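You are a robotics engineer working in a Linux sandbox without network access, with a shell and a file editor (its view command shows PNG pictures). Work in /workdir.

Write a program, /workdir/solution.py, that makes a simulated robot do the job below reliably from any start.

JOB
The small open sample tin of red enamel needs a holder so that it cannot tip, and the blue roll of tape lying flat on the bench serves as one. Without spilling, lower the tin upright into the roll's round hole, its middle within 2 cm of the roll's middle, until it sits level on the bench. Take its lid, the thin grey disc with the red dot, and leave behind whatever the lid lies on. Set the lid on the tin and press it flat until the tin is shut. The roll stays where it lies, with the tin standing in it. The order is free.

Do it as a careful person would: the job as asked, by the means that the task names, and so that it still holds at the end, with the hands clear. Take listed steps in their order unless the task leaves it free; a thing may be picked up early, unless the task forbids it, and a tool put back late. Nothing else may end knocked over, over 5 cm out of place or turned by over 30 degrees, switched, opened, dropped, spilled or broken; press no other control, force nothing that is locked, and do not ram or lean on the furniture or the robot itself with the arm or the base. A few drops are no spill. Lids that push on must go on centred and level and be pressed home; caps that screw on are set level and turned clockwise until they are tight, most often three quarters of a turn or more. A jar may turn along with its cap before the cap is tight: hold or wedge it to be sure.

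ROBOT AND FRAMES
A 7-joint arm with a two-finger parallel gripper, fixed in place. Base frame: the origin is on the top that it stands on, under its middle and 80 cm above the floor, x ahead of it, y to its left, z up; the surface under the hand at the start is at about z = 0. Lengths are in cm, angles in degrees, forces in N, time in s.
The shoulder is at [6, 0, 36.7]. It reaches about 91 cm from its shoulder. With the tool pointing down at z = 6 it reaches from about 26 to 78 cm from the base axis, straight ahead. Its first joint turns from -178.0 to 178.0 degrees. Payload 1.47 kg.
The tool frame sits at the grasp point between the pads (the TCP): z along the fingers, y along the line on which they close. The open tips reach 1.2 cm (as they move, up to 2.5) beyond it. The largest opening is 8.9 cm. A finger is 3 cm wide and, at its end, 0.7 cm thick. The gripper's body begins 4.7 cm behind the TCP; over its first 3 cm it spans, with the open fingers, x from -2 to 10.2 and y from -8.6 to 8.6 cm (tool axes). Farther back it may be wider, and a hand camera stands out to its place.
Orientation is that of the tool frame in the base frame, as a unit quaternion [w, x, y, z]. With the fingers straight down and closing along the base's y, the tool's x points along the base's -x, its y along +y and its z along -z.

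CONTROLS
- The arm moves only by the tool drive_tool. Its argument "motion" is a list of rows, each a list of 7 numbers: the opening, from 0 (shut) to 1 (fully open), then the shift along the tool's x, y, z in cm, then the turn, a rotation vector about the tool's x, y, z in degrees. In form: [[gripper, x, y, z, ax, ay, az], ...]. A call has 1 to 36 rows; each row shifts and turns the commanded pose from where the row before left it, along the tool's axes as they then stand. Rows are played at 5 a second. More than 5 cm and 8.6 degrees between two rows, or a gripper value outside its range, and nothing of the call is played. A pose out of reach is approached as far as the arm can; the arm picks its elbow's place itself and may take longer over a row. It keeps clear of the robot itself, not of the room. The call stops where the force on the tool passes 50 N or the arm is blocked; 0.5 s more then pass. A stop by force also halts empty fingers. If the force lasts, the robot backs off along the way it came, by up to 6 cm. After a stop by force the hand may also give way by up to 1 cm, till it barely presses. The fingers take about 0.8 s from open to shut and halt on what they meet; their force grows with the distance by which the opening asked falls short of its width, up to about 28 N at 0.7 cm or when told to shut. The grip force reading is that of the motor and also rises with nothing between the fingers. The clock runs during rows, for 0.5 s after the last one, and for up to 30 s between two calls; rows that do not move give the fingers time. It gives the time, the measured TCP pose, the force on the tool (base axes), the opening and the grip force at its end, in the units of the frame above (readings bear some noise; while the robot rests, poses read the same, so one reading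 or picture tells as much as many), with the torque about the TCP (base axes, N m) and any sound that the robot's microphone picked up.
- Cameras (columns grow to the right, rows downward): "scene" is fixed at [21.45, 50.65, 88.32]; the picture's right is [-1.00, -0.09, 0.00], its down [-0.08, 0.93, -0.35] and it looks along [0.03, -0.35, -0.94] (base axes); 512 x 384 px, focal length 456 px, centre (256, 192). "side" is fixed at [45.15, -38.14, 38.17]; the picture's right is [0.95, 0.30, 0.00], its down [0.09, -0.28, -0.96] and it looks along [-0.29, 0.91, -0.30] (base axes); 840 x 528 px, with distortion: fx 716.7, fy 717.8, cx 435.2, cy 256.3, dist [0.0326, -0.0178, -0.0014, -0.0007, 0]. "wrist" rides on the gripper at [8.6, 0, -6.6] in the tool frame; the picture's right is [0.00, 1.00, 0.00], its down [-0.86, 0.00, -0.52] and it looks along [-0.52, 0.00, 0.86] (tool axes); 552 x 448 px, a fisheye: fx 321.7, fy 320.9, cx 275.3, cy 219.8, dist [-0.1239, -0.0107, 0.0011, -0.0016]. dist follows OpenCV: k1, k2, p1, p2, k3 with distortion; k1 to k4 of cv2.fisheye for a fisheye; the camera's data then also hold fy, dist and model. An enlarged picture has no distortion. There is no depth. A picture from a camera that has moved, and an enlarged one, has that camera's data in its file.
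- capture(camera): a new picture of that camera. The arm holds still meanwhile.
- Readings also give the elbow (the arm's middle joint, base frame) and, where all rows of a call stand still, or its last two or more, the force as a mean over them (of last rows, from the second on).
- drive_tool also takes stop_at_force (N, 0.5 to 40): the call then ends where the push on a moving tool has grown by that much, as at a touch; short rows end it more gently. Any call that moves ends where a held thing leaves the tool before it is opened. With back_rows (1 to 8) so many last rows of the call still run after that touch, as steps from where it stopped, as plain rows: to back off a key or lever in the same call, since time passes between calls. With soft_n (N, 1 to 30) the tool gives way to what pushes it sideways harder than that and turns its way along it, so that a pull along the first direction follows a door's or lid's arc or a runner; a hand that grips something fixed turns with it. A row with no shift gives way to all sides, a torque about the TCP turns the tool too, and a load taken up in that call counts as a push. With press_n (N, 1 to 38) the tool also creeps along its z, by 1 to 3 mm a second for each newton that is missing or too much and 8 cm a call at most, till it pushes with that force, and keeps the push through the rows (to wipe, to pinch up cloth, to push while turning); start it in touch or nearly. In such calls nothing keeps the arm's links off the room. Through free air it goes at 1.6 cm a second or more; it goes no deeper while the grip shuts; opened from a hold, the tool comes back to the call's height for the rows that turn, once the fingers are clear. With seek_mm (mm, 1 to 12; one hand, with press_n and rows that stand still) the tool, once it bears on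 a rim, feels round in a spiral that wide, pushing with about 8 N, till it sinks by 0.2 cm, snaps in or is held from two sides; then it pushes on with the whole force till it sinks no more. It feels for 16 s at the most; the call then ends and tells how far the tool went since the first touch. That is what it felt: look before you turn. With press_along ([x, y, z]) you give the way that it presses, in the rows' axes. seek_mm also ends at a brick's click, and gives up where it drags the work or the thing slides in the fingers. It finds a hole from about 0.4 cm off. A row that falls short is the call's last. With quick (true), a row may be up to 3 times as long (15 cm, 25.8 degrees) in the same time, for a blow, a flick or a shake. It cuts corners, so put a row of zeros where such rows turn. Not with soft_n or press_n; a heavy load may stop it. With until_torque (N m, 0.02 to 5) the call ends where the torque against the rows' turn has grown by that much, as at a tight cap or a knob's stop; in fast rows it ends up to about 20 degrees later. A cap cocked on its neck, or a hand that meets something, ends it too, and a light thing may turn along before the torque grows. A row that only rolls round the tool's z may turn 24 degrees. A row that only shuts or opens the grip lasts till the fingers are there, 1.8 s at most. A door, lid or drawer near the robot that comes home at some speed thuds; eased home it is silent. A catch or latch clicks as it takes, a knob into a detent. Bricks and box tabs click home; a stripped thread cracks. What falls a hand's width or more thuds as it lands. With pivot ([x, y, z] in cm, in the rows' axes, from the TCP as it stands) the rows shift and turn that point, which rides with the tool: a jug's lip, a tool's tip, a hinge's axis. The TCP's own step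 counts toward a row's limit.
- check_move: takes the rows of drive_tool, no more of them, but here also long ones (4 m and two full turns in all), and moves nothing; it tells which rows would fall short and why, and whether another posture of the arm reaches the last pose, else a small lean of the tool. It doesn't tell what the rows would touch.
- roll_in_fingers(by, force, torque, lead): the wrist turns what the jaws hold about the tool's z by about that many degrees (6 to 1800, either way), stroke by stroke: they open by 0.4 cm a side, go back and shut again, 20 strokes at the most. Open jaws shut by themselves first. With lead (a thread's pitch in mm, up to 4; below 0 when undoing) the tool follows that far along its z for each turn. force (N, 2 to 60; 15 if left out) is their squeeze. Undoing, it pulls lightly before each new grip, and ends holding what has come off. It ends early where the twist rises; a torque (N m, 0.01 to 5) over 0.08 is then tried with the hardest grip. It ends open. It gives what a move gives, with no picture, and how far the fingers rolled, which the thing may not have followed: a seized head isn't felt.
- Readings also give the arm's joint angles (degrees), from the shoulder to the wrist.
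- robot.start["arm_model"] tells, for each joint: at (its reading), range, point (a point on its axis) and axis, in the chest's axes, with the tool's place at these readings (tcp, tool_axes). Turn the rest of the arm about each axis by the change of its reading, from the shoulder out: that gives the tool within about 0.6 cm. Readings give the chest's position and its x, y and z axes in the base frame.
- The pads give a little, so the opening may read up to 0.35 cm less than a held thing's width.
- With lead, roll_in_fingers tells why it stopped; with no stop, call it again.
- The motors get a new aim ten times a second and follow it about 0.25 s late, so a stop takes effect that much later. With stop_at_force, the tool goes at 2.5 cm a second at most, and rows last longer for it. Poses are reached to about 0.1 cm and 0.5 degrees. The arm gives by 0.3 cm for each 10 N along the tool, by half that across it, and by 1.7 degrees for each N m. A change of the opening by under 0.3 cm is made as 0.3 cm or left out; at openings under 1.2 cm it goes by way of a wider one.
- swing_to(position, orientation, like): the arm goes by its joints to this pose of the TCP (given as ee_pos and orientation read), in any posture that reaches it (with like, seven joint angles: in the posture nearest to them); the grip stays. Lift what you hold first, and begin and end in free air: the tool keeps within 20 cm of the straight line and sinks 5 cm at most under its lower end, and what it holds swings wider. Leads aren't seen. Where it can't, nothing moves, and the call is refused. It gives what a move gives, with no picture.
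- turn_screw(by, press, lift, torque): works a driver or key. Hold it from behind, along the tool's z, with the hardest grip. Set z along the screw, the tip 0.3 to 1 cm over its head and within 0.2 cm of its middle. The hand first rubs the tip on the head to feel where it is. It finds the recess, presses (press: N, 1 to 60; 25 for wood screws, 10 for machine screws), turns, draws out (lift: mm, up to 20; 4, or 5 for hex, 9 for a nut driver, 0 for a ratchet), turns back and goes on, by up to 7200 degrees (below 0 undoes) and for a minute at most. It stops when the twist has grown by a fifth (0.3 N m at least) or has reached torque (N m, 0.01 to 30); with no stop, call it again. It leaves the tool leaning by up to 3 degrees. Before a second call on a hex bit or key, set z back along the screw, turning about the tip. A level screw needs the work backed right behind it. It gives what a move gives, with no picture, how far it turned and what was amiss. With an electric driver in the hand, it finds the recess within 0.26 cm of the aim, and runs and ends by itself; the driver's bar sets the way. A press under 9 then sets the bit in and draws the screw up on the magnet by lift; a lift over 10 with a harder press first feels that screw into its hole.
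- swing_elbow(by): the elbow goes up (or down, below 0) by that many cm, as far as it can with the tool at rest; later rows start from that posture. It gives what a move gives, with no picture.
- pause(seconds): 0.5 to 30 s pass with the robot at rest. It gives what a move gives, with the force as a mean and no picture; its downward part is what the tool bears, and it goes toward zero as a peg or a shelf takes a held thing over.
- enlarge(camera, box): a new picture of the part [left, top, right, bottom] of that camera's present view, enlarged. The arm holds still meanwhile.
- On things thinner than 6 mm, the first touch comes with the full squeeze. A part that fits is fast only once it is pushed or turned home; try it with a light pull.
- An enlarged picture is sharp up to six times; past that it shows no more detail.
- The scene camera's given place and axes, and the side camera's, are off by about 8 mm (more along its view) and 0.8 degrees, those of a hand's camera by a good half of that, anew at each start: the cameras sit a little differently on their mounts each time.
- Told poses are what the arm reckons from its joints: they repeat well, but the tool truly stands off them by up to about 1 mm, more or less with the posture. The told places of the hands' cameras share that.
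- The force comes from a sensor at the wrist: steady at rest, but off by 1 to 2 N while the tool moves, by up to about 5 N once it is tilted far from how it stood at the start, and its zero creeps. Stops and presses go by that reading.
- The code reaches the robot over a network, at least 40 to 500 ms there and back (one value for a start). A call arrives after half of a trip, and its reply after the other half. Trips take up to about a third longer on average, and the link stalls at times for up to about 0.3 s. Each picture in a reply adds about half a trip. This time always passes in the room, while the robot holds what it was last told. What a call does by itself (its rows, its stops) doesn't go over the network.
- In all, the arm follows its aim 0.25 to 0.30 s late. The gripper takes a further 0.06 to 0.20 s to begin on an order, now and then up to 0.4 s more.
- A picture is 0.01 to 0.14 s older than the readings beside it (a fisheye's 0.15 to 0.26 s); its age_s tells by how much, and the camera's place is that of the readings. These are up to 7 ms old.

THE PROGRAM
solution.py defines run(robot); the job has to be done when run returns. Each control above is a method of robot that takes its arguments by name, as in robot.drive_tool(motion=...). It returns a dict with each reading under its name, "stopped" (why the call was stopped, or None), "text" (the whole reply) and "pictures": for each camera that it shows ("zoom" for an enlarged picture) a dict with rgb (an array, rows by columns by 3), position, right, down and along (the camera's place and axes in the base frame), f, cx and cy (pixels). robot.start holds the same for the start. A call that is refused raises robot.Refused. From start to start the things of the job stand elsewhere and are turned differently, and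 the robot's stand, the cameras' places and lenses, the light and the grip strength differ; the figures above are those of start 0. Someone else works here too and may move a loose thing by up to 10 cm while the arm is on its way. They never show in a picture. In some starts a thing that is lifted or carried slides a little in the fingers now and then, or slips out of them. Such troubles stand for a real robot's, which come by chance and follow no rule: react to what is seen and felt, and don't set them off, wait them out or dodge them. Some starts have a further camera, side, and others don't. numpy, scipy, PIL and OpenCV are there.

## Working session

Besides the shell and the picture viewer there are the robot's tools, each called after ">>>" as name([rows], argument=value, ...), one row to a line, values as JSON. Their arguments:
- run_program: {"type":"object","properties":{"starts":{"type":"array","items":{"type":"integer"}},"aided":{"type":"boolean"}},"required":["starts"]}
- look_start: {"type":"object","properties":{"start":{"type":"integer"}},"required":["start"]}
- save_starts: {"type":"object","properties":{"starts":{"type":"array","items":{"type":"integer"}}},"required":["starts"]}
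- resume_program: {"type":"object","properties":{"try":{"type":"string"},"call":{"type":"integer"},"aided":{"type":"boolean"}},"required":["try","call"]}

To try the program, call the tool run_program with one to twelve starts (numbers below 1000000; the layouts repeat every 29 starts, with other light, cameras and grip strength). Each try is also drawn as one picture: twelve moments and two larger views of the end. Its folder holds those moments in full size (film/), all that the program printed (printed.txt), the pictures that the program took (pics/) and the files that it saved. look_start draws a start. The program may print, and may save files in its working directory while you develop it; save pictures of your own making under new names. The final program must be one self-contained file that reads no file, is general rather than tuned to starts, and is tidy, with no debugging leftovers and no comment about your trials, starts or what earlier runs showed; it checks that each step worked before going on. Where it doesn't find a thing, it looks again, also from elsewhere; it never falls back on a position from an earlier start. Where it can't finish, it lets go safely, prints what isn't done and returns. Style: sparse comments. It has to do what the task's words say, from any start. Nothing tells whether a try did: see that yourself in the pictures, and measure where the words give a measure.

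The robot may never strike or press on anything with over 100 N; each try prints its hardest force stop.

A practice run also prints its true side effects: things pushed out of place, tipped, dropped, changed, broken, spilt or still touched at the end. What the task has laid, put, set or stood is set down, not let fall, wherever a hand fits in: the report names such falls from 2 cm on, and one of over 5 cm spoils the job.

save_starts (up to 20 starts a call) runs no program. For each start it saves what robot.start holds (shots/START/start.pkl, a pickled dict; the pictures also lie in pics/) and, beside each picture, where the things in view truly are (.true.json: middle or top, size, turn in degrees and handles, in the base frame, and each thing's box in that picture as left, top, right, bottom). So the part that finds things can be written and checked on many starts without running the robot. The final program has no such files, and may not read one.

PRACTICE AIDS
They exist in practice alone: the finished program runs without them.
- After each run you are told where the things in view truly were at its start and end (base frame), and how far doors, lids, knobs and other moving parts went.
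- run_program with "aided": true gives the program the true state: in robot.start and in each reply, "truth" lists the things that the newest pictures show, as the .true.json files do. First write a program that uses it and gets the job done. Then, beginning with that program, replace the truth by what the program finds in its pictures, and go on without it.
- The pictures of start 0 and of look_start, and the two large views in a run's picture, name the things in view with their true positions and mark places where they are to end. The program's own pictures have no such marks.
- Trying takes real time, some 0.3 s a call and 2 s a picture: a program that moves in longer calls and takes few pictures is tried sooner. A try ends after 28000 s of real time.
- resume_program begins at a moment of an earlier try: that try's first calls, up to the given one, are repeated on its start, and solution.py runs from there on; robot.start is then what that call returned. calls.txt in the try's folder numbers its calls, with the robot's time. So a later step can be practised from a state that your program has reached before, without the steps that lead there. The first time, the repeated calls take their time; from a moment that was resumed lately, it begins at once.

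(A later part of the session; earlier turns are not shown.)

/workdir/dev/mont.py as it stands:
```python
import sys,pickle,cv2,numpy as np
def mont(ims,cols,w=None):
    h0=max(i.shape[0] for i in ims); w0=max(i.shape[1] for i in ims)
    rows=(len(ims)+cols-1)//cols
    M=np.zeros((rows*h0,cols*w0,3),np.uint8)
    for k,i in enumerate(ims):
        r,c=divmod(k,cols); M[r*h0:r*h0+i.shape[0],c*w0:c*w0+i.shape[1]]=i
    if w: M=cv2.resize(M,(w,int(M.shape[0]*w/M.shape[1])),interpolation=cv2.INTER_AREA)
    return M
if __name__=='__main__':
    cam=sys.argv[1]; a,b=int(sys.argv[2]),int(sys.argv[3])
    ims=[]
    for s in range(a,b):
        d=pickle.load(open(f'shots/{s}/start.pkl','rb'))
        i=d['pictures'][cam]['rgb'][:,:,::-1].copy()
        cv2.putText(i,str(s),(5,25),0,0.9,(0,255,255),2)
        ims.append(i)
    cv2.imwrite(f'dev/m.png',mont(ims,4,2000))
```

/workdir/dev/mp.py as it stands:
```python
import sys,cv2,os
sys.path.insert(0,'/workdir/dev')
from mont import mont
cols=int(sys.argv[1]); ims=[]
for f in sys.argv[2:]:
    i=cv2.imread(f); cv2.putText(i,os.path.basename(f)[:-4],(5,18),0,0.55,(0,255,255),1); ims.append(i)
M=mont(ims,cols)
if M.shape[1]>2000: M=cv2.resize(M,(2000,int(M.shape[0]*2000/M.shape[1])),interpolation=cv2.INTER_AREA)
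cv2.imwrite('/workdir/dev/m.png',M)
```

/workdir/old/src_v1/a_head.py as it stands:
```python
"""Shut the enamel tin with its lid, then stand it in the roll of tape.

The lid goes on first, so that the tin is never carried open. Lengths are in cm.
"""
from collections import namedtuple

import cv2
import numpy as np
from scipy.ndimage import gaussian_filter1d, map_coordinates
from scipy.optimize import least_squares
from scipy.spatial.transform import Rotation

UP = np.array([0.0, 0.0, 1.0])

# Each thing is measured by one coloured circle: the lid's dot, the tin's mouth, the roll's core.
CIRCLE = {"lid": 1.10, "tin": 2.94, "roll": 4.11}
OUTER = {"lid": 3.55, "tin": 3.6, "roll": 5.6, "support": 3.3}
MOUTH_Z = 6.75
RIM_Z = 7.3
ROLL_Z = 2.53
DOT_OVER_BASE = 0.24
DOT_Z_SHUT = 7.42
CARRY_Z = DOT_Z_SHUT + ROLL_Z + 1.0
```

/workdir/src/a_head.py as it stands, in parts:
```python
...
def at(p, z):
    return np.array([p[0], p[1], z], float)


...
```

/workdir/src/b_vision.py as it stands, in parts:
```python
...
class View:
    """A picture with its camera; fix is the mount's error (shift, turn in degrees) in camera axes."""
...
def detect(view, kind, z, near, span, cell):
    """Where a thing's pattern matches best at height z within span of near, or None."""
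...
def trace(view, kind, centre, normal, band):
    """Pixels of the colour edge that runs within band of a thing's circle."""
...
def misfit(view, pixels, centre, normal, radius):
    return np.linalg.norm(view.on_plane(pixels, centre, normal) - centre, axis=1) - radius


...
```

View /workdir/runs/013_start89/film.png

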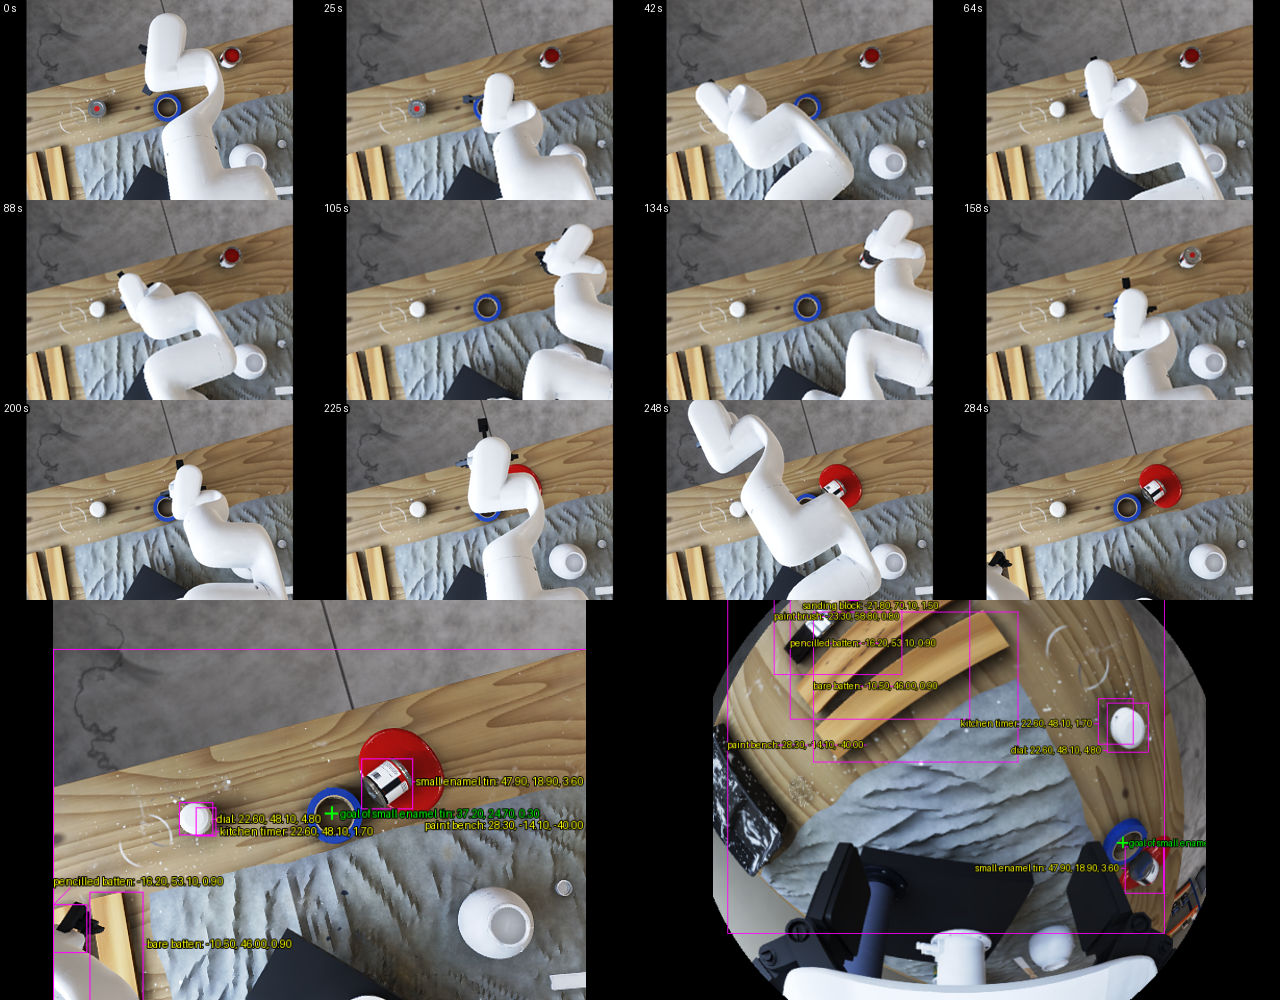

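```bash
cd /workdir && awk '/^27 /{f=1} f' runs/013_start89/trace.txt | grep -v -e "enlarge<" -e "capture<" -e "jaws<" | cut -c1-150 | head -150
```

```text
27 move<take_lid 52.8 [22.68, 47.99, 8.59] F [0.4, 0.0, 0.0] w 7.07 18.8   | [0.01, 0.06, -0.01] [52.0, 32.6, 18.5, 118.9, -18.9, 31.3, 13.4]
      TRUE lid ([22.6, 48.1, 7.1], 0)
28 move<rise<hold_at<aim_at_tin<seat_lid 55.5 [22.67, 48.06, 12.34] F [0.3, 0.2, -0.2] w 7.07 18.1   | [-0.02, 0.02, -0.01] [50.2, 27.5, 20.9, 119.3, 
      TRUE lid ([22.6, 48.1, 10.9], 0)
29 move<hold_at<aim_at_tin<seat_lid 58.8 [37.18, 34.43, 12.31] F [0.2, 0.1, 0.1] w 6.66 0.1 stopped in row 12: the held thing left the tool; t {'heard
      TRUE lid ([34.5, 36.9, 0.2], 0)
32 move<rise<let_go_safely 64.0 [37.17, 34.39, 12.98] F [0.0, 0.0, 0.0] w 8.83 0.1   | [0.02, -0.01, 0.01] [32.7, 19.1, 14.6, 130.0, -8.8, 31.6, 5.0]
33 move<rise<travel<study<take_lid 65.8 [37.13, 34.47, 18.45] F [0.1, 0.3, 0.2] w 8.83 0.0   | [-0.03, 0.01, 0.01] [31.3, 11.7, 16.7, 128.9, -4.9, 39.
34 move<travel<study<take_lid 67.6 [34.55, 31.45, 18.44] F [0.2, 0.1, 0.0] w 8.83 0.0   | [0.0, 0.03, 0.01] [30.4, 5.1, 17.2, 137.4, -2.2, 37.5, 1.3]
   >> follow lid True 
   >> measure lid C([34.59 36.8   0.44] n[ 0.004 -0.005] 180) 
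37 move<travel<take_lid 71.4 [34.58, 36.83, 10.48] F [0.0, -0.1, 0.3] w 8.83 0.1   | [0.03, -0.02, 0.01] [34.5, 23.7, 16.9, 129.0, -13.9, 29.1, -4.9]
   >> measure lid C([34.57 36.87  0.36] n[0.004 0.01 ] 180) 
   >> look_closer ([34.556 36.83   0.273] [0. 0. 1.]) 
40 move<settle<take_lid 77.2 [34.5, 36.86, 3.32] F [0.2, 0.1, 0.3] w 8.35 0.1   | [-0.01, 0.02, 0.0] [38.7, 35.0, 11.4, 126.7, -19.5, 20.0, -0.6]
41 move<settle<take_lid 78.8 [34.5, 36.86, 3.32] F [0.1, 0.0, 0.4] w 8.35 0.1   | [0.0, 0.02, -0.01] [38.7, 35.0, 11.4, 126.7, -19.5, 20.0, -0.6]
42 move<settle<take_lid 80.4 [34.63, 36.83, 3.3] F [0.1, 0.2, 0.1] w 8.35 0.0   | [-0.03, 0.01, 0.01] [38.6, 35.1, 11.4, 126.6, -19.5, 20.1, -0.8]
44 move<take_lid 86.1 [34.61, 36.84, 1.73] F [-0.2, 0.1, 0.8] w 7.55 0.2 stopped in row 15: the force on the tool changed b  | [0.0, -0.05, 0.0] [39.7
45 move<take_lid 87.8 [34.59, 36.84, 1.9] F [0.0, -0.1, 0.1] w 7.55 0.0   | [0.02, 0.0, 0.0] [39.5, 37.4, 10.4, 125.8, -20.2, 18.5, -0.1]
   >> measure lid C([34.55 36.85  0.31] n[-0.003  0.015] 180) 
   >> in_hand C([34.55 36.85  0.31] n[-0.003  0.015] 180) [-0.004 -0.045  1.608]
50 move<take_lid 95.2 [34.62, 36.81, 2.69] F [-0.1, 0.0, -0.2] w 7.07 16.7   | [0.0, -0.01, -0.01] [38.9, 36.1, 11.0, 126.3, -19.8, 19.4, -0.5]
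      TRUE lid ([34.6, 36.9, 1.0], 0)
51 move<rise<hold_at<aim_at_tin<seat_lid 99.2 [34.59, 36.82, 12.58] F [0.0, -0.1, 0.0] w 7.07 16.6   | [0.02, 0.01, 0.0] [33.0, 20.6, 18.6, 129.1, -12
      TRUE lid ([34.5, 36.9, 10.9], 0)
52 move<hold_at<aim_at_tin<seat_lid 105.0 [62.25, 10.99, 12.56] F [-0.2, 0.2, 0.1] w 7.07 16.9   | [-0.02, -0.04, -0.01] [10.3, 35.1, 0.8, 103.2, -0.6
      TRUE lid ([62.3, 11.1, 10.8], 0)
      TRUE lid ([62.2, 11.1, 10.8], 0)
   >> follow tin True 
   >> measure tin C([67.69 12.46  6.75] n[0. 0.] 176) 
55 move<hold_at<aim_at_tin<seat_lid 109.1 [67.37, 12.46, 11.12] F [-0.3, 0.0, -0.1] w 7.07 16.6   | [0.0, -0.04, -0.01] [10.8, 45.7, 0.8, 87.1, -0.7, 
      TRUE lid ([67.4, 12.6, 9.4], 0)
      TRUE lid ([67.4, 12.5, 9.4], 0)
   >> measure tin C([67.73 12.45  6.75] n[0. 0.] 52) 
   >> aim_at_tin [67.711 12.455  6.75 ] 
   >> measure lid C([67.41 12.44  9.5 ] n[0.005 0.008] 180) 
   >> in_hand C([67.41 12.44  9.5 ] n[-0.005 -0.003] 180) [0.03  0.033 1.619]
58 move<settle<set_down<seat_lid 112.1 [67.71, 12.53, 10.12] F [0.1, -0.1, 0.1] w 7.07 16.2   | [0.02, 0.01, 0.0] [10.8, 47.4, 0.8, 85.9, -0.7, 46.7, 
      TRUE lid ([67.7, 12.6, 8.4], 0)
59 move<settle<set_down<seat_lid 113.7 [67.63, 12.47, 10.1] F [0.1, 0.0, 0.0] w 7.07 16.9   | [0.0, 0.01, 0.0] [10.8, 47.3, 0.8, 86.2, -0.7, 46.5, 0.4
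      TRUE lid ([67.6, 12.6, 8.4], 0)
60 move<set_down<seat_lid 116.7 [67.63, 12.49, 9.2] F [0.1, 0.1, 0.7] w 7.07 17.0 stopped in row 10: the force on the tool changed b  | [0.01, 0.02, 0
      TRUE small enamel tin ([67.6, 12.6, 3.6], 0)
      TRUE lid ([67.6, 12.6, 7.5], 0)
   >> measure lid C([67.63 12.48  7.59] n[0.011 0.006] 180) 
   >> in_hand C([67.63 12.48  7.59] n[ 0.    -0.005] 180) [0.003 0.011 1.605]
   >> set_down True 
64 move<seat_lid 123.5 [67.65, 12.51, 12.62] F [0.1, -0.1, 0.1] w 8.9 0.1   | [0.02, 0.01, 0.0] [10.8, 44.7, 0.9, 86.2, -0.6, 49.2, 0.6]
   >> measure lid C([67.63 12.48  7.58] n[0.011 0.003] 180) 
66 move<press_lid 125.7 [67.61, 12.58, 12.51] F [-0.2, 0.2, 0.2] w 8.9 0.0   | [-0.03, -0.04, 0.0] [10.8, 44.7, 0.9, 86.3, -0.7, 49.0, 0.7]
68 move<settle<press_lid 129.7 [67.6, 12.59, 10.91] F [0.2, 0.0, 0.4] w 0.0 22.7   | [0.0, 0.03, 0.01] [10.8, 46.4, 0.9, 86.2, -0.7, 47.4, 0.7]
69 move<settle<press_lid 131.3 [67.65, 12.49, 10.91] F [0.3, 0.0, 0.4] w 0.0 23.0   | [0.02, 0.05, -0.01] [10.8, 46.5, 0.9, 86.1, -0.7, 47.4, 0.6]
70 move<press_lid 133.7 [67.7, 12.5, 10.06] F [0.1, 0.1, 1.0] w 0.0 21.7 stopped in row 8: the force on the tool changed by  | [-0.01, 0.03, 0.0] [10.
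71 shove<press_lid 135.1 [67.69, 12.49, 10.05] F [-0.6, 0.2, 4.5] w 0.0 22.4   | [-0.02, 0.06, 0.0] [10.7, 47.4, 0.9, 86.1, -0.7, 46.4, 0.6]
72 shove<press_lid 136.2 [67.75, 12.49, 10.03] F [-2.9, -0.2, 9.1] w 0.0 22.3   | [-0.03, 0.14, 0.01] [10.7, 47.5, 0.9, 86.0, -0.7, 46.4, 0.6]
      TRUE lid ([67.6, 12.6, 7.4], 0)
73 shove<press_lid 137.4 [67.84, 12.53, 10.02] F [-3.0, -0.7, 12.7] w 0.0 21.8   | [-0.05, 0.14, 0.0] [10.8, 47.6, 0.8, 85.9, -0.7, 46.2, 0.6]
      TRUE lid ([67.7, 12.6, 7.4], 0)
74 shove<press_lid 138.5 [67.88, 12.54, 10.0] F [-5.1, -0.8, 17.4] w 0.0 22.1   | [-0.06, 0.22, -0.01] [10.7, 47.7, 0.9, 85.8, -0.7, 46.2, 0.6]
75 shove<press_lid 139.8 [67.9, 12.53, 9.98] F [-4.9, -0.4, 19.6] w 0.0 22.0   | [-0.07, 0.21, 0.0] [10.7, 47.6, 0.9, 85.9, -0.7, 46.0, 0.6]
76 shove<press_lid 140.9 [67.85, 12.53, 9.91] F [-5.3, -1.2, 22.4] w 0.0 22.0  {'heard': 'snap'} | [-0.07, 0.32, 0.0] [10.8, 47.7, 0.8, 86.1, -0.7, 45
      TRUE small enamel tin ([67.6, 12.6, 3.5], 0)
      TRUE lid ([67.6, 12.6, 7.3], 0)
77 shove<press_lid 142.2 [67.87, 12.54, 9.9] F [-7.0, -1.5, 26.7] w 0.0 21.6   | [-0.09, 0.39, 0.01] [10.8, 47.7, 0.8, 86.0, -0.7, 45.8, 0.6]
      TRUE small enamel tin ([67.7, 12.6, 3.5], 0)
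      TRUE lid ([67.7, 12.6, 7.3], 0)
78 shove<press_lid 143.4 [67.89, 12.54, 9.9] F [-7.2, -1.1, 29.1] w 0.0 22.4   | [-0.11, 0.43, 0.0] [10.7, 47.7, 0.9, 86.1, -0.7, 45.7, 0.6]
79 shove<press_lid 144.6 [67.89, 12.54, 9.9] F [-6.3, -1.6, 31.2] w 0.0 22.3   | [-0.11, 0.47, 0.01] [10.8, 47.6, 0.8, 86.2, -0.7, 45.5, 0.7]
80 shove<press_lid 145.7 [67.9, 12.54, 9.9] F [-5.5, -1.1, 32.0] w 0.0 21.9   | [-0.12, 0.49, 0.0] [10.8, 47.6, 0.8, 86.4, -0.7, 45.3, 0.6]
81 shove<press_lid 146.9 [67.9, 12.52, 9.89] F [-6.3, -1.5, 33.6] w 0.0 21.8   | [-0.1, 0.51, 0.01] [10.8, 47.6, 0.8, 86.3, -0.7, 45.3, 0.6]
82 shove<press_lid 148.9 [67.69, 12.49, 10.49] F [0.2, -0.1, 0.5] w 0.0 22.9   | [0.03, 0.02, -0.01] [10.7, 47.0, 0.9, 86.0, -0.7, 47.1, 0.6]
      TRUE small enamel tin ([67.7, 12.6, 3.6], 0)
83 move<press_lid 150.5 [67.67, 12.51, 13.52] F [0.1, 0.2, 0.6] w 0.0 22.7   | [-0.02, 0.01, 0.0] [10.7, 43.8, 1.0, 86.1, -0.7, 50.1, 0.6]
85 move<rise<travel<study 154.4 [67.66, 12.51, 16.97] F [0.1, 0.0, 0.2] w 8.83 0.0   | [0.0, 0.0, 0.0] [10.6, 40.6, 1.0, 85.4, -0.7, 54.0, 0.6]
86 move<travel<study 158.4 [34.07, 22.23, 16.99] F [0.2, -0.1, 0.3] w 8.83 0.1   | [0.03, 0.04, 0.0] [23.3, -4.2, 15.4, 151.4, 2.1, 32.6, -1.3]
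   >> follow roll True 
   >> measure roll C([37.17 24.62  2.53] n[0. 0.] 180) 
89 move<rise<travel<study 161.2 [34.04, 22.21, 18.56] F [0.1, 0.1, 0.2] w 8.83 0.1   | [0.0, 0.02, 0.0] [23.4, -7.0, 15.2, 150.8, 3.1, 35.9, -2.1]
90 move<travel<study 164.9 [63.74, 11.7, 18.54] F [0.0, 0.4, 0.3] w 8.83 0.1   | [-0.04, -0.01, 0.0] [9.8, 31.7, 1.9, 97.6, -1.0, 50.7, 0.3]
   >> follow lid True 
   >> measure lid C([67.69 12.47  7.53] n[0.003 0.   ] 180) 
93 move<travel<take_tin 168.7 [67.67, 12.5, 11.07] F [0.1, 0.3, 0.3] w 8.83 0.1   | [-0.03, 0.02, -0.01] [10.2, 46.4, 1.5, 86.0, -1.2, 47.7, 0.9]
   >> measure lid C([67.7  12.5   7.46] n[0.011 0.001] 180) 
   >> look_closer ([67.679 12.485  7.435] [0. 0. 1.]) 
95 move<settle<take_tin 171.1 [67.63, 12.49, 10.0] F [0.3, 0.1, 0.4] w 8.83 0.0   | [-0.01, 0.05, 0.0] [10.2, 47.5, 1.5, 86.0, -1.3, 46.6, 0.9]
96 move<take_tin 174.5 [67.66, 12.52, 5.42] F [0.2, 0.2, 0.4] w 8.83 0.1   | [-0.02, 0.03, -0.01] [10.3, 52.9, 1.4, 84.6, -1.4, 42.5, 0.9]
   >> measure lid C([67.73 12.55  7.41] n[0.016 0.008] 180) 
   >> in_hand C([67.73 12.55  7.41] n[0.016 0.008] 180) [ 0.072 -0.026 -1.975]
100 move<take_tin 182.0 [67.66, 12.58, 8.96] F [0.1, 0.5, -2.2] w 7.07 27.8   | [-0.06, 0.01, -0.01] [10.3, 48.7, 1.5, 85.8, -1.3, 45.6, 1.0]
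      TRUE small enamel tin ([67.6, 12.7, 6.6], 0)
      TRUE lid ([67.6, 12.7, 10.4], 0)
   >> measure lid C([67.63 12.58 10.47] n[0.015 0.003] 180) 
   >> in_hand C([67.63 12.58 10.47] n[-0.001 -0.005] 180) [-0.03  -0.009 -1.505]
102 move<rise<hold_at<carry_tin<aim_at_roll 184.2 [67.67, 12.52, 9.44] F [0.2, 0.2, -2.0] w 7.07 27.5   | [-0.01, 0.02, 0.0] [10.2, 48.2, 1.5, 85.9, -
      TRUE small enamel tin ([67.6, 12.6, 7.1], 0)
      TRUE lid ([67.6, 12.6, 10.9], 0)
103 move<hold_at<carry_tin<aim_at_roll<lower_tin 194.3 [46.66, 20.89, 9.47] F [0.0, 0.1, -2.0] w 7.07 27.3   | [-0.01, -0.01, 0.0] [17.7, 23.2, 8.8, 1
      TRUE small enamel tin ([46.6, 20.9, 7.1], 0)
      TRUE lid ([46.6, 20.9, 10.9], 0)
      TRUE small enamel tin ([46.6, 21.0, 7.2], 0)
      TRUE lid ([46.6, 21.0, 10.9], 0)
   >> measure lid C([46.59 20.88 11.02] n[0.006 0.008] 180) 
   >> in_hand C([46.59 20.88 11.02] n[-0.005 -0.006] 180) [-0.053 -0.031 -1.547]
105 move<hold_at<carry_tin<aim_at_roll<lower_tin 197.2 [43.68, 22.09, 9.42] F [0.0, 0.2, -2.2] w 7.07 27.4   | [-0.01, 0.01, -0.01] [20.1, 20.8, 9.4, 
      TRUE small enamel tin ([43.7, 22.2, 7.1], 0)
      TRUE lid ([43.6, 22.2, 10.9], 0)
      TRUE small enamel tin ([43.9, 22.3, 5.9], 7)
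      TRUE lid ([44.4, 22.3, 9.7], 7)
107 aim_at_roll<lower_tin capture {'camera': 'wrist'}
108 aim_at_roll<lower_tin capture {'camera': 'scene'}
      TRUE small enamel tin ([44.1, 22.3, 5.9], 9)
      TRUE lid ([44.7, 22.3, 9.6], 9)
      TRUE small enamel tin ([44.4, 22.3, 5.7], 15)
      TRUE lid ([45.4, 22.3, 9.3], 15)
111 move<rise<let_go_safely 205.3 [43.75, 22.1, 13.02] F [0.2, 0.2, 0.4] w 8.83 0.0   | [-0.03, 0.01, -0.01] [18.8, 15.0, 11.1, 135.8, -5.9, 29.5, -3.
      TRUE small enamel tin ([47.9, 18.9, 3.6], 90)
      TRUE lid ([51.4, 17.4, 3.6], 90)
112 move<rise<travel<study 207.0 [43.74, 22.14, 17.03] F [0.3, 0.4, 0.0] w 8.83 0.1   | [-0.04, 0.05, -0.01] [18.1, 9.1, 12.2, 135.1, -3.4, 36.0, -5.2
113 move<travel<study 209.6 [34.01, 22.16, 17.06] F [0.5, 0.2, 0.4] w 8.83 0.0   | [-0.03, 0.08, 0.0] [22.0, -4.5, 16.6, 151.5, 2.3, 32.7, -1.3]
   >> follow roll True 
   >> measure roll C([37.17 24.62  2.53] n[0. 0.] 180) 
116 move<rise<travel<study 212.4 [34.04, 22.16, 18.51] F [0.4, 0.1, 0.3] w 8.83 0.0   | [0.0, 0.05, -0.01] [22.2, -7.0, 16.5, 150.9, 3.3, 35.8, -2.2]
117 move<travel<study 214.2 [40.29, 20.06, 18.46] F [0.2, 0.1, 0.4] w 8.83 0.0   | [-0.01, 0.02, 0.0] [17.6, 0.4, 12.8, 142.9, -0.2, 36.7, 0.1]
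   >> follow lid False 
122 move<rise<place<study 219.1 [40.31, 20.08, 20.11] F [0.1, 0.3, 0.2] w 8.83 0.1   | [-0.03, 0.01, 0.0] [17.6, -2.0, 12.8, 142.2, 0.6, 39.6, -0.5]
123 move<place<study 221.9 [40.3, 20.14, 32.12] F [0.2, 0.1, 0.1] w 8.83 0.1   | [0.0, 0.03, 0.0] [17.7, -13.6, 12.0, 132.0, 3.1, 61.3, -2.6]
124 move<travel<place<study 224.6 [45.57, 30.67, 32.08] F [0.8, 0.4, 0.1] w 8.83 0.1   | [-0.04, 0.12, 0.01] [21.0, -3.6, 16.6, 126.7, 1.5, 41.8, -0.8
127 move<place<study 228.4 [45.57, 30.66, 32.08] F [0.9, 0.3, 0.3] w 8.83 0.0   | [-0.04, 0.14, 0.01] [21.0, -3.6, 16.6, 126.7, 1.5, 41.8, -0.8]
128 move<travel<place<study 232.1 [47.97, 2.01, 32.04] F [0.0, 0.1, 0.3] w 8.83 0.0   | [0.0, -0.01, 0.0] [3.6, -8.7, -0.8, 127.5, -0.1, 61.5, -0.1]
131 move<place<study 235.9 [47.97, 2.02, 32.04] F [0.1, 0.1, 0.2] w 8.83 0.1   | [-0.01, 0.01, 0.0] [3.6, -8.7, -0.8, 127.5, -0.1, 61.4, -0.1]
132 move<travel<place<study 240.7 [18.46, 40.16, 32.14] F [0.4, 0.2, 0.3] w 8.83 0.0   | [-0.02, 0.06, 0.0] [37.4, -10.6, 33.6, 127.3, 6.6, 61.8, -5.1
135 move<place<study 244.4 [18.46, 40.15, 32.14] F [0.3, 0.3, 0.3] w 8.83 0.1   | [-0.04, 0.05, 0.0] [37.4, -10.6, 33.6, 127.4, 6.6, 61.8, -5.1]
136 move<travel<place<study 247.9 [40.74, 54.98, 32.14] F [0.8, 0.2, 0.1] w 8.83 0.0   | [-0.02, 0.11, 0.02] [37.1, 26.6, 25.6, 89.8, -14.6, 51.5, 8.7
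139 move<place<study 251.8 [40.72, 54.98, 32.14] F [0.9, 0.3, 0.1] w 8.83 0.0   | [-0.02, 0.12, 0.03] [37.1, 26.5, 25.6, 89.9, -14.6, 51.5, 8.7]
140 move<travel<place<study 256.4 [67.91, 19.84, 32.04] F [0.8, 0.6, 0.3] w 8.83 0.0   | [-0.08, 0.13, -0.02] [9.8, 24.8, 9.7, 90.2, -4.9, 50.4, 2.7]
143 move<place<study 260.1 [67.9, 19.86, 32.03] F [0.8, 0.5, 0.3] w 8.83 0.1   | [-0.06, 0.13, -0.02] [9.8, 24.8, 9.7, 90.2, -4.9, 50.4, 2.7]
144 move<travel<place<study 265.1 [44.05, -23.93, 31.99] F [0.4, 0.0, 0.2] w 8.83 0.1   | [0.01, 0.06, 0.0] [-16.6, -3.4, -15.4, 121.8, -0.8, 61.5, 0.
147 move<place<study 268.7 [44.05, -23.93, 31.99] F [0.3, 0.1, 0.2] w 8.83 0.0   | [0.01, 0.04, 0.0] [-16.6, -3.4, -15.4, 121.8, -0.8, 61.4, 0.5]
148 move<travel<place<study 273.4 [40.87, 23.49, 32.07] F [0.0, 0.2, 0.3] w 8.83 0.0   | [-0.02, 0.0, -0.01] [15.7, -9.1, 17.3, 127.4, 3.5, 61.5, -2.9
149 move<travel<place<study 278.2 [-1.83, 44.35, 32.22] F [0.2, 0.3, 0.4] w 8.83 0.0   | [-0.04, 0.03, 0.0] [46.5, -5.4, 52.1, 121.4, 4.9, 61.9, -3.8]
```

```bash
cd /workdir && ls runs/013_start89/pics | grep png | tail -32 | tr '\n' ' '; python3 dev/mp.py 4 runs/013_start90/pics/{005_wrist,006_zoom,009_zoom,013_zoom,016_zoom,018_zoom,030_wrist,031_zoom}.png
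```

```text
080_zoom.png 085_zoom.png 112_wrist.png 113_zoom.png 116_wrist.png 117_zoom.png 120_zoom.png 126_zoom.png 128_zoom.png 132_zoom.png 135_wrist.png 136_scene.png 142_wrist.png 143_zoom.png 147_wrist.png 148_scene.png 149_scene.png 150_wrist.png 154_scene.png 155_wrist.png 158_scene.png 159_wrist.png 162_scene.png 163_wrist.png 166_scene.png 167_wrist.png 170_scene.png 171_wrist.png 174_scene.png 175_wrist.png 179_scene.png 180_wrist.png 
```

View /workdir/dev/m.png

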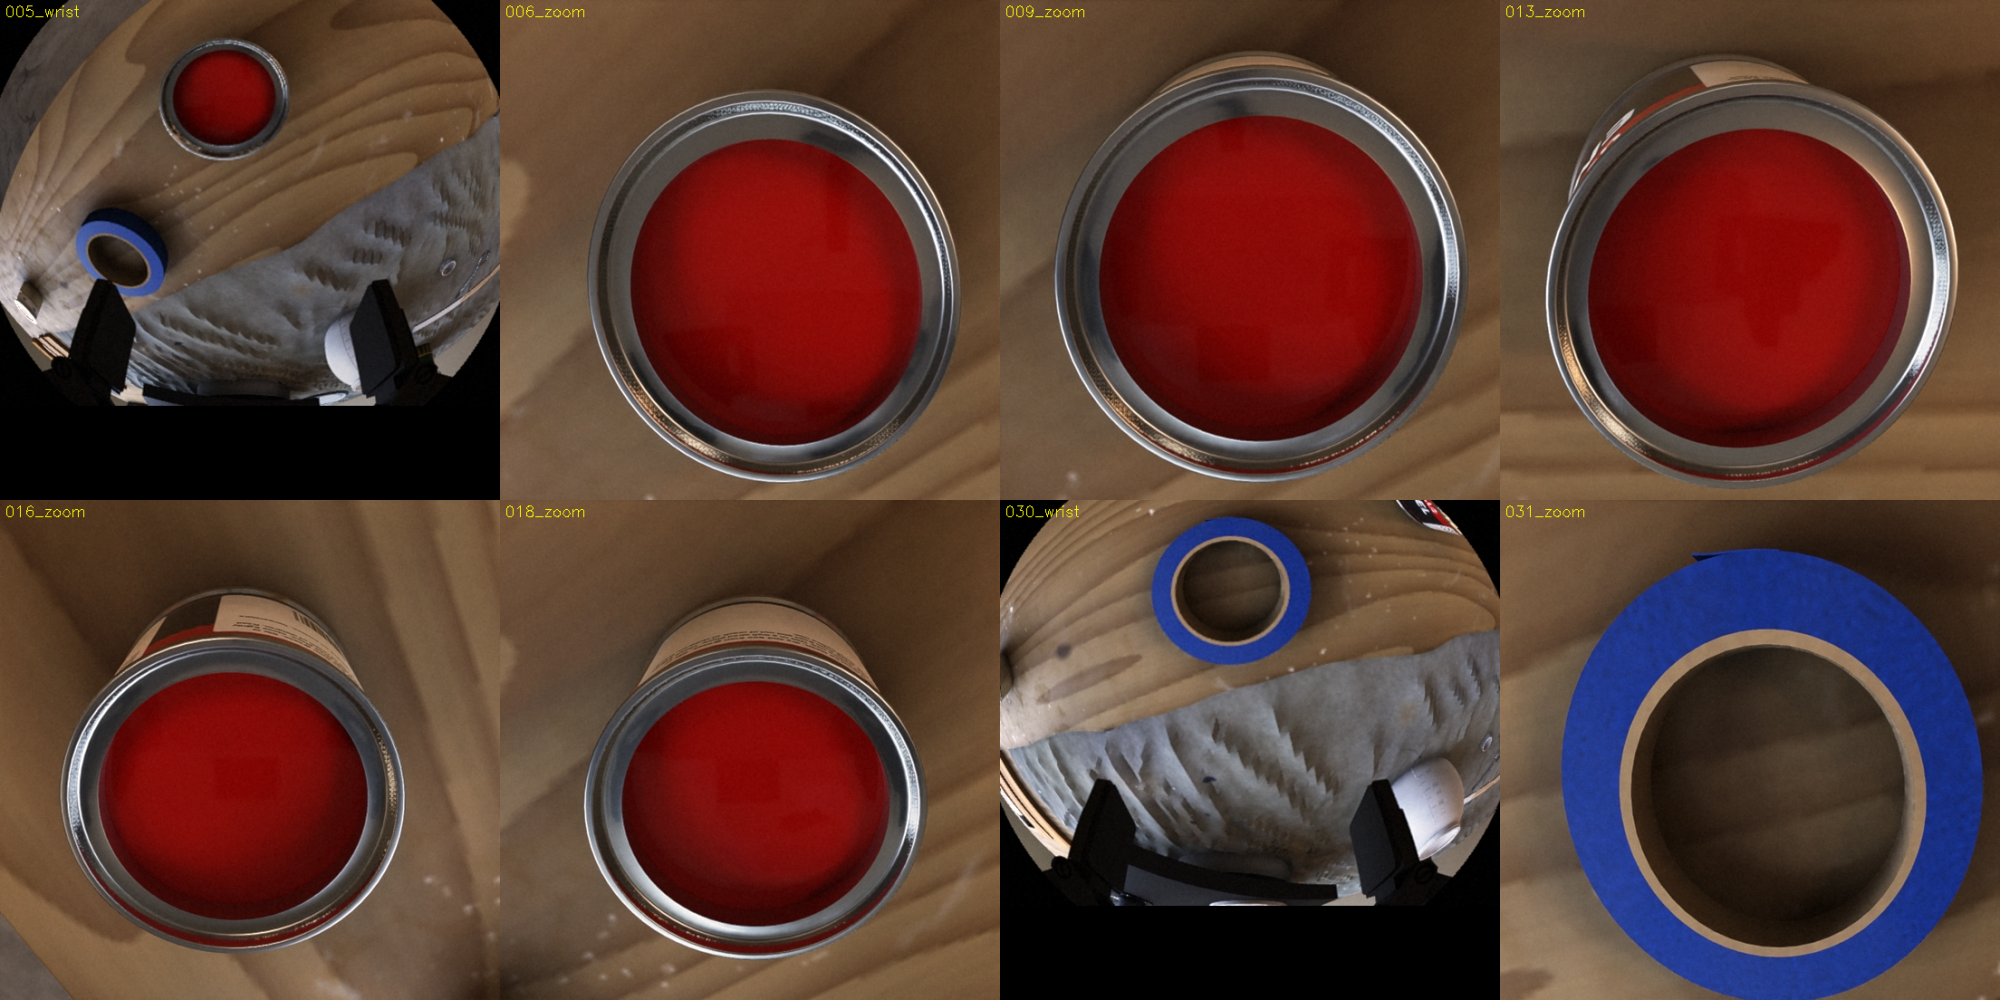

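```bash
cd /workdir && grep TRUE runs/013_start89/trace.txt | tail -8; grep -n "heard" runs/013_start89/trace.txt | cut -c1-100; grep -o "{'heard.*}" runs/013_start89/trace.txt; python3 dev/mp.py 3 runs/013_start89/pics/{135_wrist,142_wrist,147_wrist,155_wrist,167_wrist,171_wrist}.png; cat dev/mont.py; cat runs/013_start90/pics/006_zoom.json
```

```text
      TRUE small enamel tin ([43.9, 22.3, 5.9], 7)
      TRUE lid ([44.4, 22.3, 9.7], 7)
      TRUE small enamel tin ([44.1, 22.3, 5.9], 9)
      TRUE lid ([44.7, 22.3, 9.6], 9)
      TRUE small enamel tin ([44.4, 22.3, 5.7], 15)
      TRUE lid ([45.4, 22.3, 9.3], 15)
      TRUE small enamel tin ([47.9, 18.9, 3.6], 90)
      TRUE lid ([51.4, 17.4, 3.6], 90)
45:29 move<hold_at<aim_at_tin<seat_lid 58.8 [37.18, 34.43, 12.31] F [0.2, 0.1, 0.1] w 6.66 0.1 stopp
121:76 shove<press_lid 140.9 [67.85, 12.53, 9.91] F [-5.3, -1.2, 22.4] w 0.0 22.0  {'heard': 'snap'}
{'heard': 'thud'}
{'heard': 'snap'}
import sys,pickle,cv2,numpy as np
def mont(ims,cols,w=None):
    h0=max(i.shape[0] for i in ims); w0=max(i.shape[1] for i in ims)
    rows=(len(ims)+cols-1)//cols
    M=np.zeros((rows*h0,cols*w0,3),np.uint8)
    for k,i in enumerate(ims):
        r,c=divmod(k,cols); M[r*h0:r*h0+i.shape[0],c*w0:c*w0+i.shape[1]]=i
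    if w: M=cv2.resize(M,(w,int(M.shape[0]*w/M.shape[1])),interpolation=cv2.INTER_AREA)
    return M
if __name__=='__main__':
    cam=sys.argv[1]; a,b=int(sys.argv[2]),int(sys.argv[3])
    ims=[]
    for s in range(a,b):
        d=pickle.load(open(f'shots/{s}/start.pkl','rb'))
        i=d['pictures'][cam]['rgb'][:,:,::-1].copy()
        cv2.putText(i,str(s),(5,25),0,0.9,(0,255,255),2)
        ims.append(i)
    cv2.imwrite(f'dev/m.png',mont(ims,4,2000))
{"position": [66.26, 13.0, 24.43], "right": [0.2101, -0.9777, -0.0018], "down": [-0.8369, -0.1807, 0.5167], "along": [-0.5055, -0.1071, -0.8562], "f": 829.1, "cx": 383.9, "cy": 645.3, "age_s": 0.204}
```

View /workdir/dev/m.png

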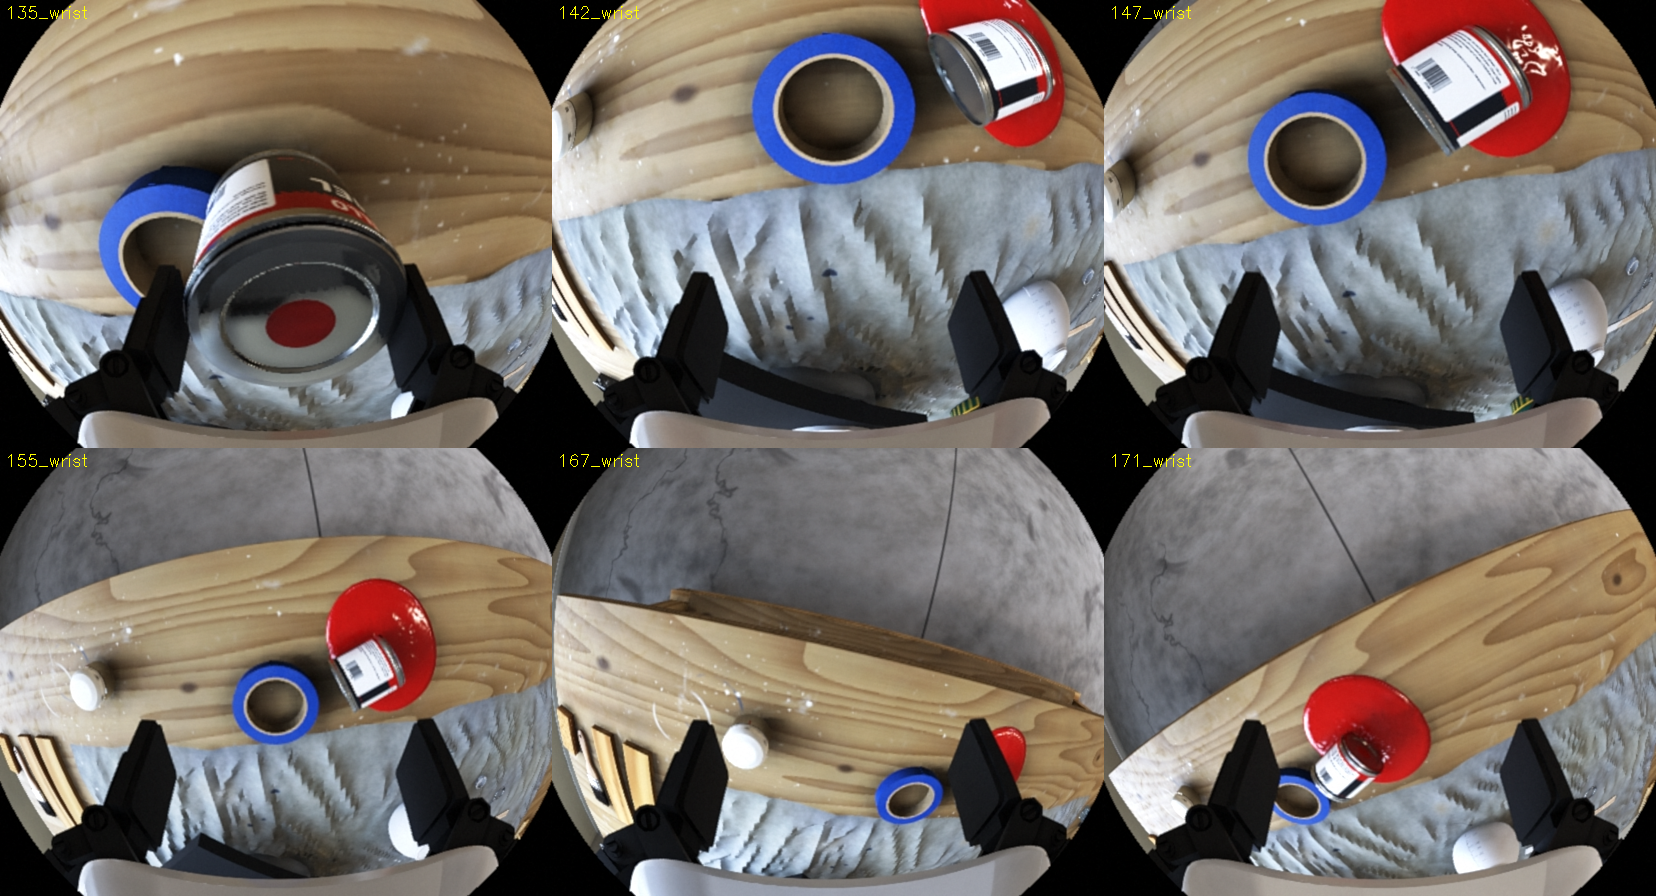

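```bash
cd /workdir && cat > dev/lib.py <<'EOF'
import json,cv2,numpy as np,types,sys
def load_src():
    m=types.ModuleType('m')
    exec(''.join(open('/workdir/src/'+f).read() for f in ('a_head.py','b_vision.py','c_arm.py','d_job.py')),m.__dict__)
    return m
def pic(path):
    p=json.load(open(path+'.json')); p['rgb']=cv2.imread(path+'.png')[:,:,::-1].copy(); return p
np.set_printoptions(precision=3,suppress=True,linewidth=200)
EOF
cat > dev/t90.py <<'EOF'
import sys; sys.path.insert(0,'dev')
from lib import *
m=load_src()
for n,kind,g in (('006','tin',[62.9,13.3,6.75]),('009','tin',[62.9,13.3,6.75]),('013','tin',[62.9,13.3,6.75]),('016','tin',[62.9,13.3,6.75]),('018','tin',[62.9,13.3,6.75]),('021','tin',[62.9,13.3,6.75]),('023','tin',[62.9,13.3,6.75]),('031','roll',[43.5,22.4,2.53])):
    v=m.View(pic(f'runs/013_start90/pics/{n}_zoom')); g=np.array(g)
    c=m.detect(v,kind,g[2],g,2.5,0.1)
    px=m.trace(v,kind,c,m.UP,0.8)
    r=m.least_squares(lambda x:m.misfit(v,px,m.at(x,g[2]),m.UP,x[2]),np.r_[c[:2],3],loss='soft_l1',f_scale=.02)
    print(n,c,len(px),r.x,np.median(abs(r.fun)),v.place)
EOF
python3 dev/t90.py; grep -h fit_mount runs/01[1-3]*/trace.txt | cut -c1-110
```

```text
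006 [62.6  13.8   6.75] 180 [62.61 13.88  3.26] 0.0032996030614509397 [66.26 13.   24.43]
009 [62.5  13.5   6.75] 180 [62.521 13.652  3.259] 0.001951741764503856 [67.2 15.1 24.4]
013 [62.5  13.1   6.75] 163 [62.499 13.248  3.255] 0.003285393363507083 [64.85 18.73 24.46]
016 [63.1  13.6   6.75] 147 [63.121 14.112  3.319] 0.00402427404466188 [64.84  7.34 21.69]
018 [62.7  13.2   6.75] 137 [62.201 13.602  3.318] 0.002378846652318245 [69.09 15.19 21.7 ]
021 [62.7  12.9   6.75] 154 [62.619 12.638  3.321] 0.0040502765320300504 [61.67 20.19 21.65]
023 [62.2  13.6   6.75] 180 [62.155 13.63   3.152] 0.0021238107345538104 [74.03 16.36 32.71]
031 [43.   22.8   2.53] 180 [43.04  22.906  4.468] 0.0026536830868924 [46.86 23.38 23.72]
   >> fit_mount roll ([ 0.464 -0.375  0.484  0.228 -0.587  0.478] [27.816 39.282  2.53 ] 0.014)
   >> fit_mount roll ([ 0.024 -0.118 -0.49  -0.109 -0.007  0.031] [48.085 18.743  2.53 ] 0.007)
   >> fit_mount tin ([-0.338  0.272 -0.185  0.122 -0.546  0.15 ] [56.01  24.553  6.75 ] 0.01)
   >> fit_mount roll ([-0.215 -0.139 -1.128 -0.321  0.122  0.407] [42.721 35.839  2.53 ] 0.004)
   >> fit_mount roll ([-0.115 -0.135  0.162  0.114  0.194  0.201] [37.258 24.84   2.53 ] 0.013)
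   >> fit_mount roll ([ 0.12  -0.08  -0.464  0.155 -0.6   -0.576] [31.667 40.556  2.53 ] 0.009)
   >> fit_mount tin ([-0.02   0.291  0.283  0.146 -0.087 -0.296] [ 64.123 -23.948   6.75 ] 0.017)
   >> fit_mount roll ([ 0.017 -0.474  0.192 -0.151 -0.887  0.529] [31.637 40.559  2.53 ] 0.023)
   >> fit_mount roll ([-0.181  0.03   0.795 -0.557 -0.117  0.402] [50.787 34.04   2.53 ] 0.007)
   >> fit_mount roll ([ 0.017 -0.32  -0.402 -0.114  0.186 -0.151] [37.146 24.762  2.53 ] 0.004)
   >> fit_mount roll ([ 0.081  0.128  0.158 -0.23   0.378  0.264] [43.482 22.371  2.53 ] 0.007)
   >> fit_mount tin ([ 0.22   0.438  0.251  0.242 -0.12  -0.303] [42.619 25.287  6.75 ] 0.008)
   >> fit_mount tin ([-0.062  0.378  0.166 -0.102 -0.186 -0.583] [47.378 32.18   6.75 ] 0.006)
   >> fit_mount tin ([-0.001  0.117  0.656 -0.042 -0.013 -0.455] [ 64.174 -23.973   6.75 ] 0.013)
   >> fit_mount roll ([ 0.427 -0.237  0.472 -0.166  0.178  0.197] [24.288 54.269  2.53 ] 0.009)
   >> fit_mount tin ([-0.226  0.209  0.196  0.248  0.228 -0.154] [ 36.614 -32.995   6.75 ] 0.007)
   >> fit_mount tin ([ 0.14   0.048  0.266  0.602 -0.391  0.226] [52.376  1.173  6.75 ] 0.012)
   >> fit_mount tin ([-0.457 -0.274  0.053 -0.129 -0.351  0.147] [ 59.47  -28.021   6.75 ] 0.008)
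   >> fit_mount tin ([ 0.053  0.137  0.254 -0.281  0.157  0.235] [ 57.089 -18.674   6.75 ] 0.015)
   >> fit_mount roll ([-0.202 -0.294  0.115 -0.047 -0.238 -0.047] [ 49.314 -26.096   2.53 ] 0.009)
   >> fit_mount roll ([ 0.158 -0.011  0.89  -0.2   -0.19   0.245] [42.5   35.782  2.53 ] 0.004)
   >> fit_mount roll ([-0.26  -0.12   0.648 -0.187  0.13  -0.094] [50.668 34.083  2.53 ] 0.02)
   >> fit_mount roll ([-0.53   0.265  0.156 -0.268  0.135 -0.074] [37.186 24.647  2.53 ] 0.01)
   >> fit_mount tin ([ 0.103  0.096  0.411  0.305 -0.03  -0.221] [42.561 25.269  6.75 ] 0.011)
   >> fit_mount tin ([-0.299  0.09   0.106 -0.191  0.13  -0.603] [47.392 32.134  6.75 ] 0.008)
   >> fit_mount roll ([-0.198 -0.105 -0.54   0.122  0.117 -0.217] [31.519 40.472  2.53 ] 0.013)
   >> fit_mount tin ([-0.415  0.58   0.755  0.076 -0.289  0.061] [ 64.154 -24.054   6.75 ] 0.007)
   >> fit_mount roll ([ 0.261 -0.306  0.208 -0.17   0.527 -0.024] [43.953 24.901  2.53 ] 0.003)
   >> fit_mount roll ([ 0.282 -0.352  0.022  0.18  -0.068  1.221] [24.294 54.32   2.53 ] 0.008)
   >> fit_mount tin ([ 0.297  0.165 -0.337 -0.438 -0.347  0.255] [59.761 10.383  6.75 ] 0.012)
   >> fit_mount tin ([-0.359 -0.357 -0.712 -0.083 -0.036  0.783] [51.708 19.661  6.75 ] 0.012)
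```

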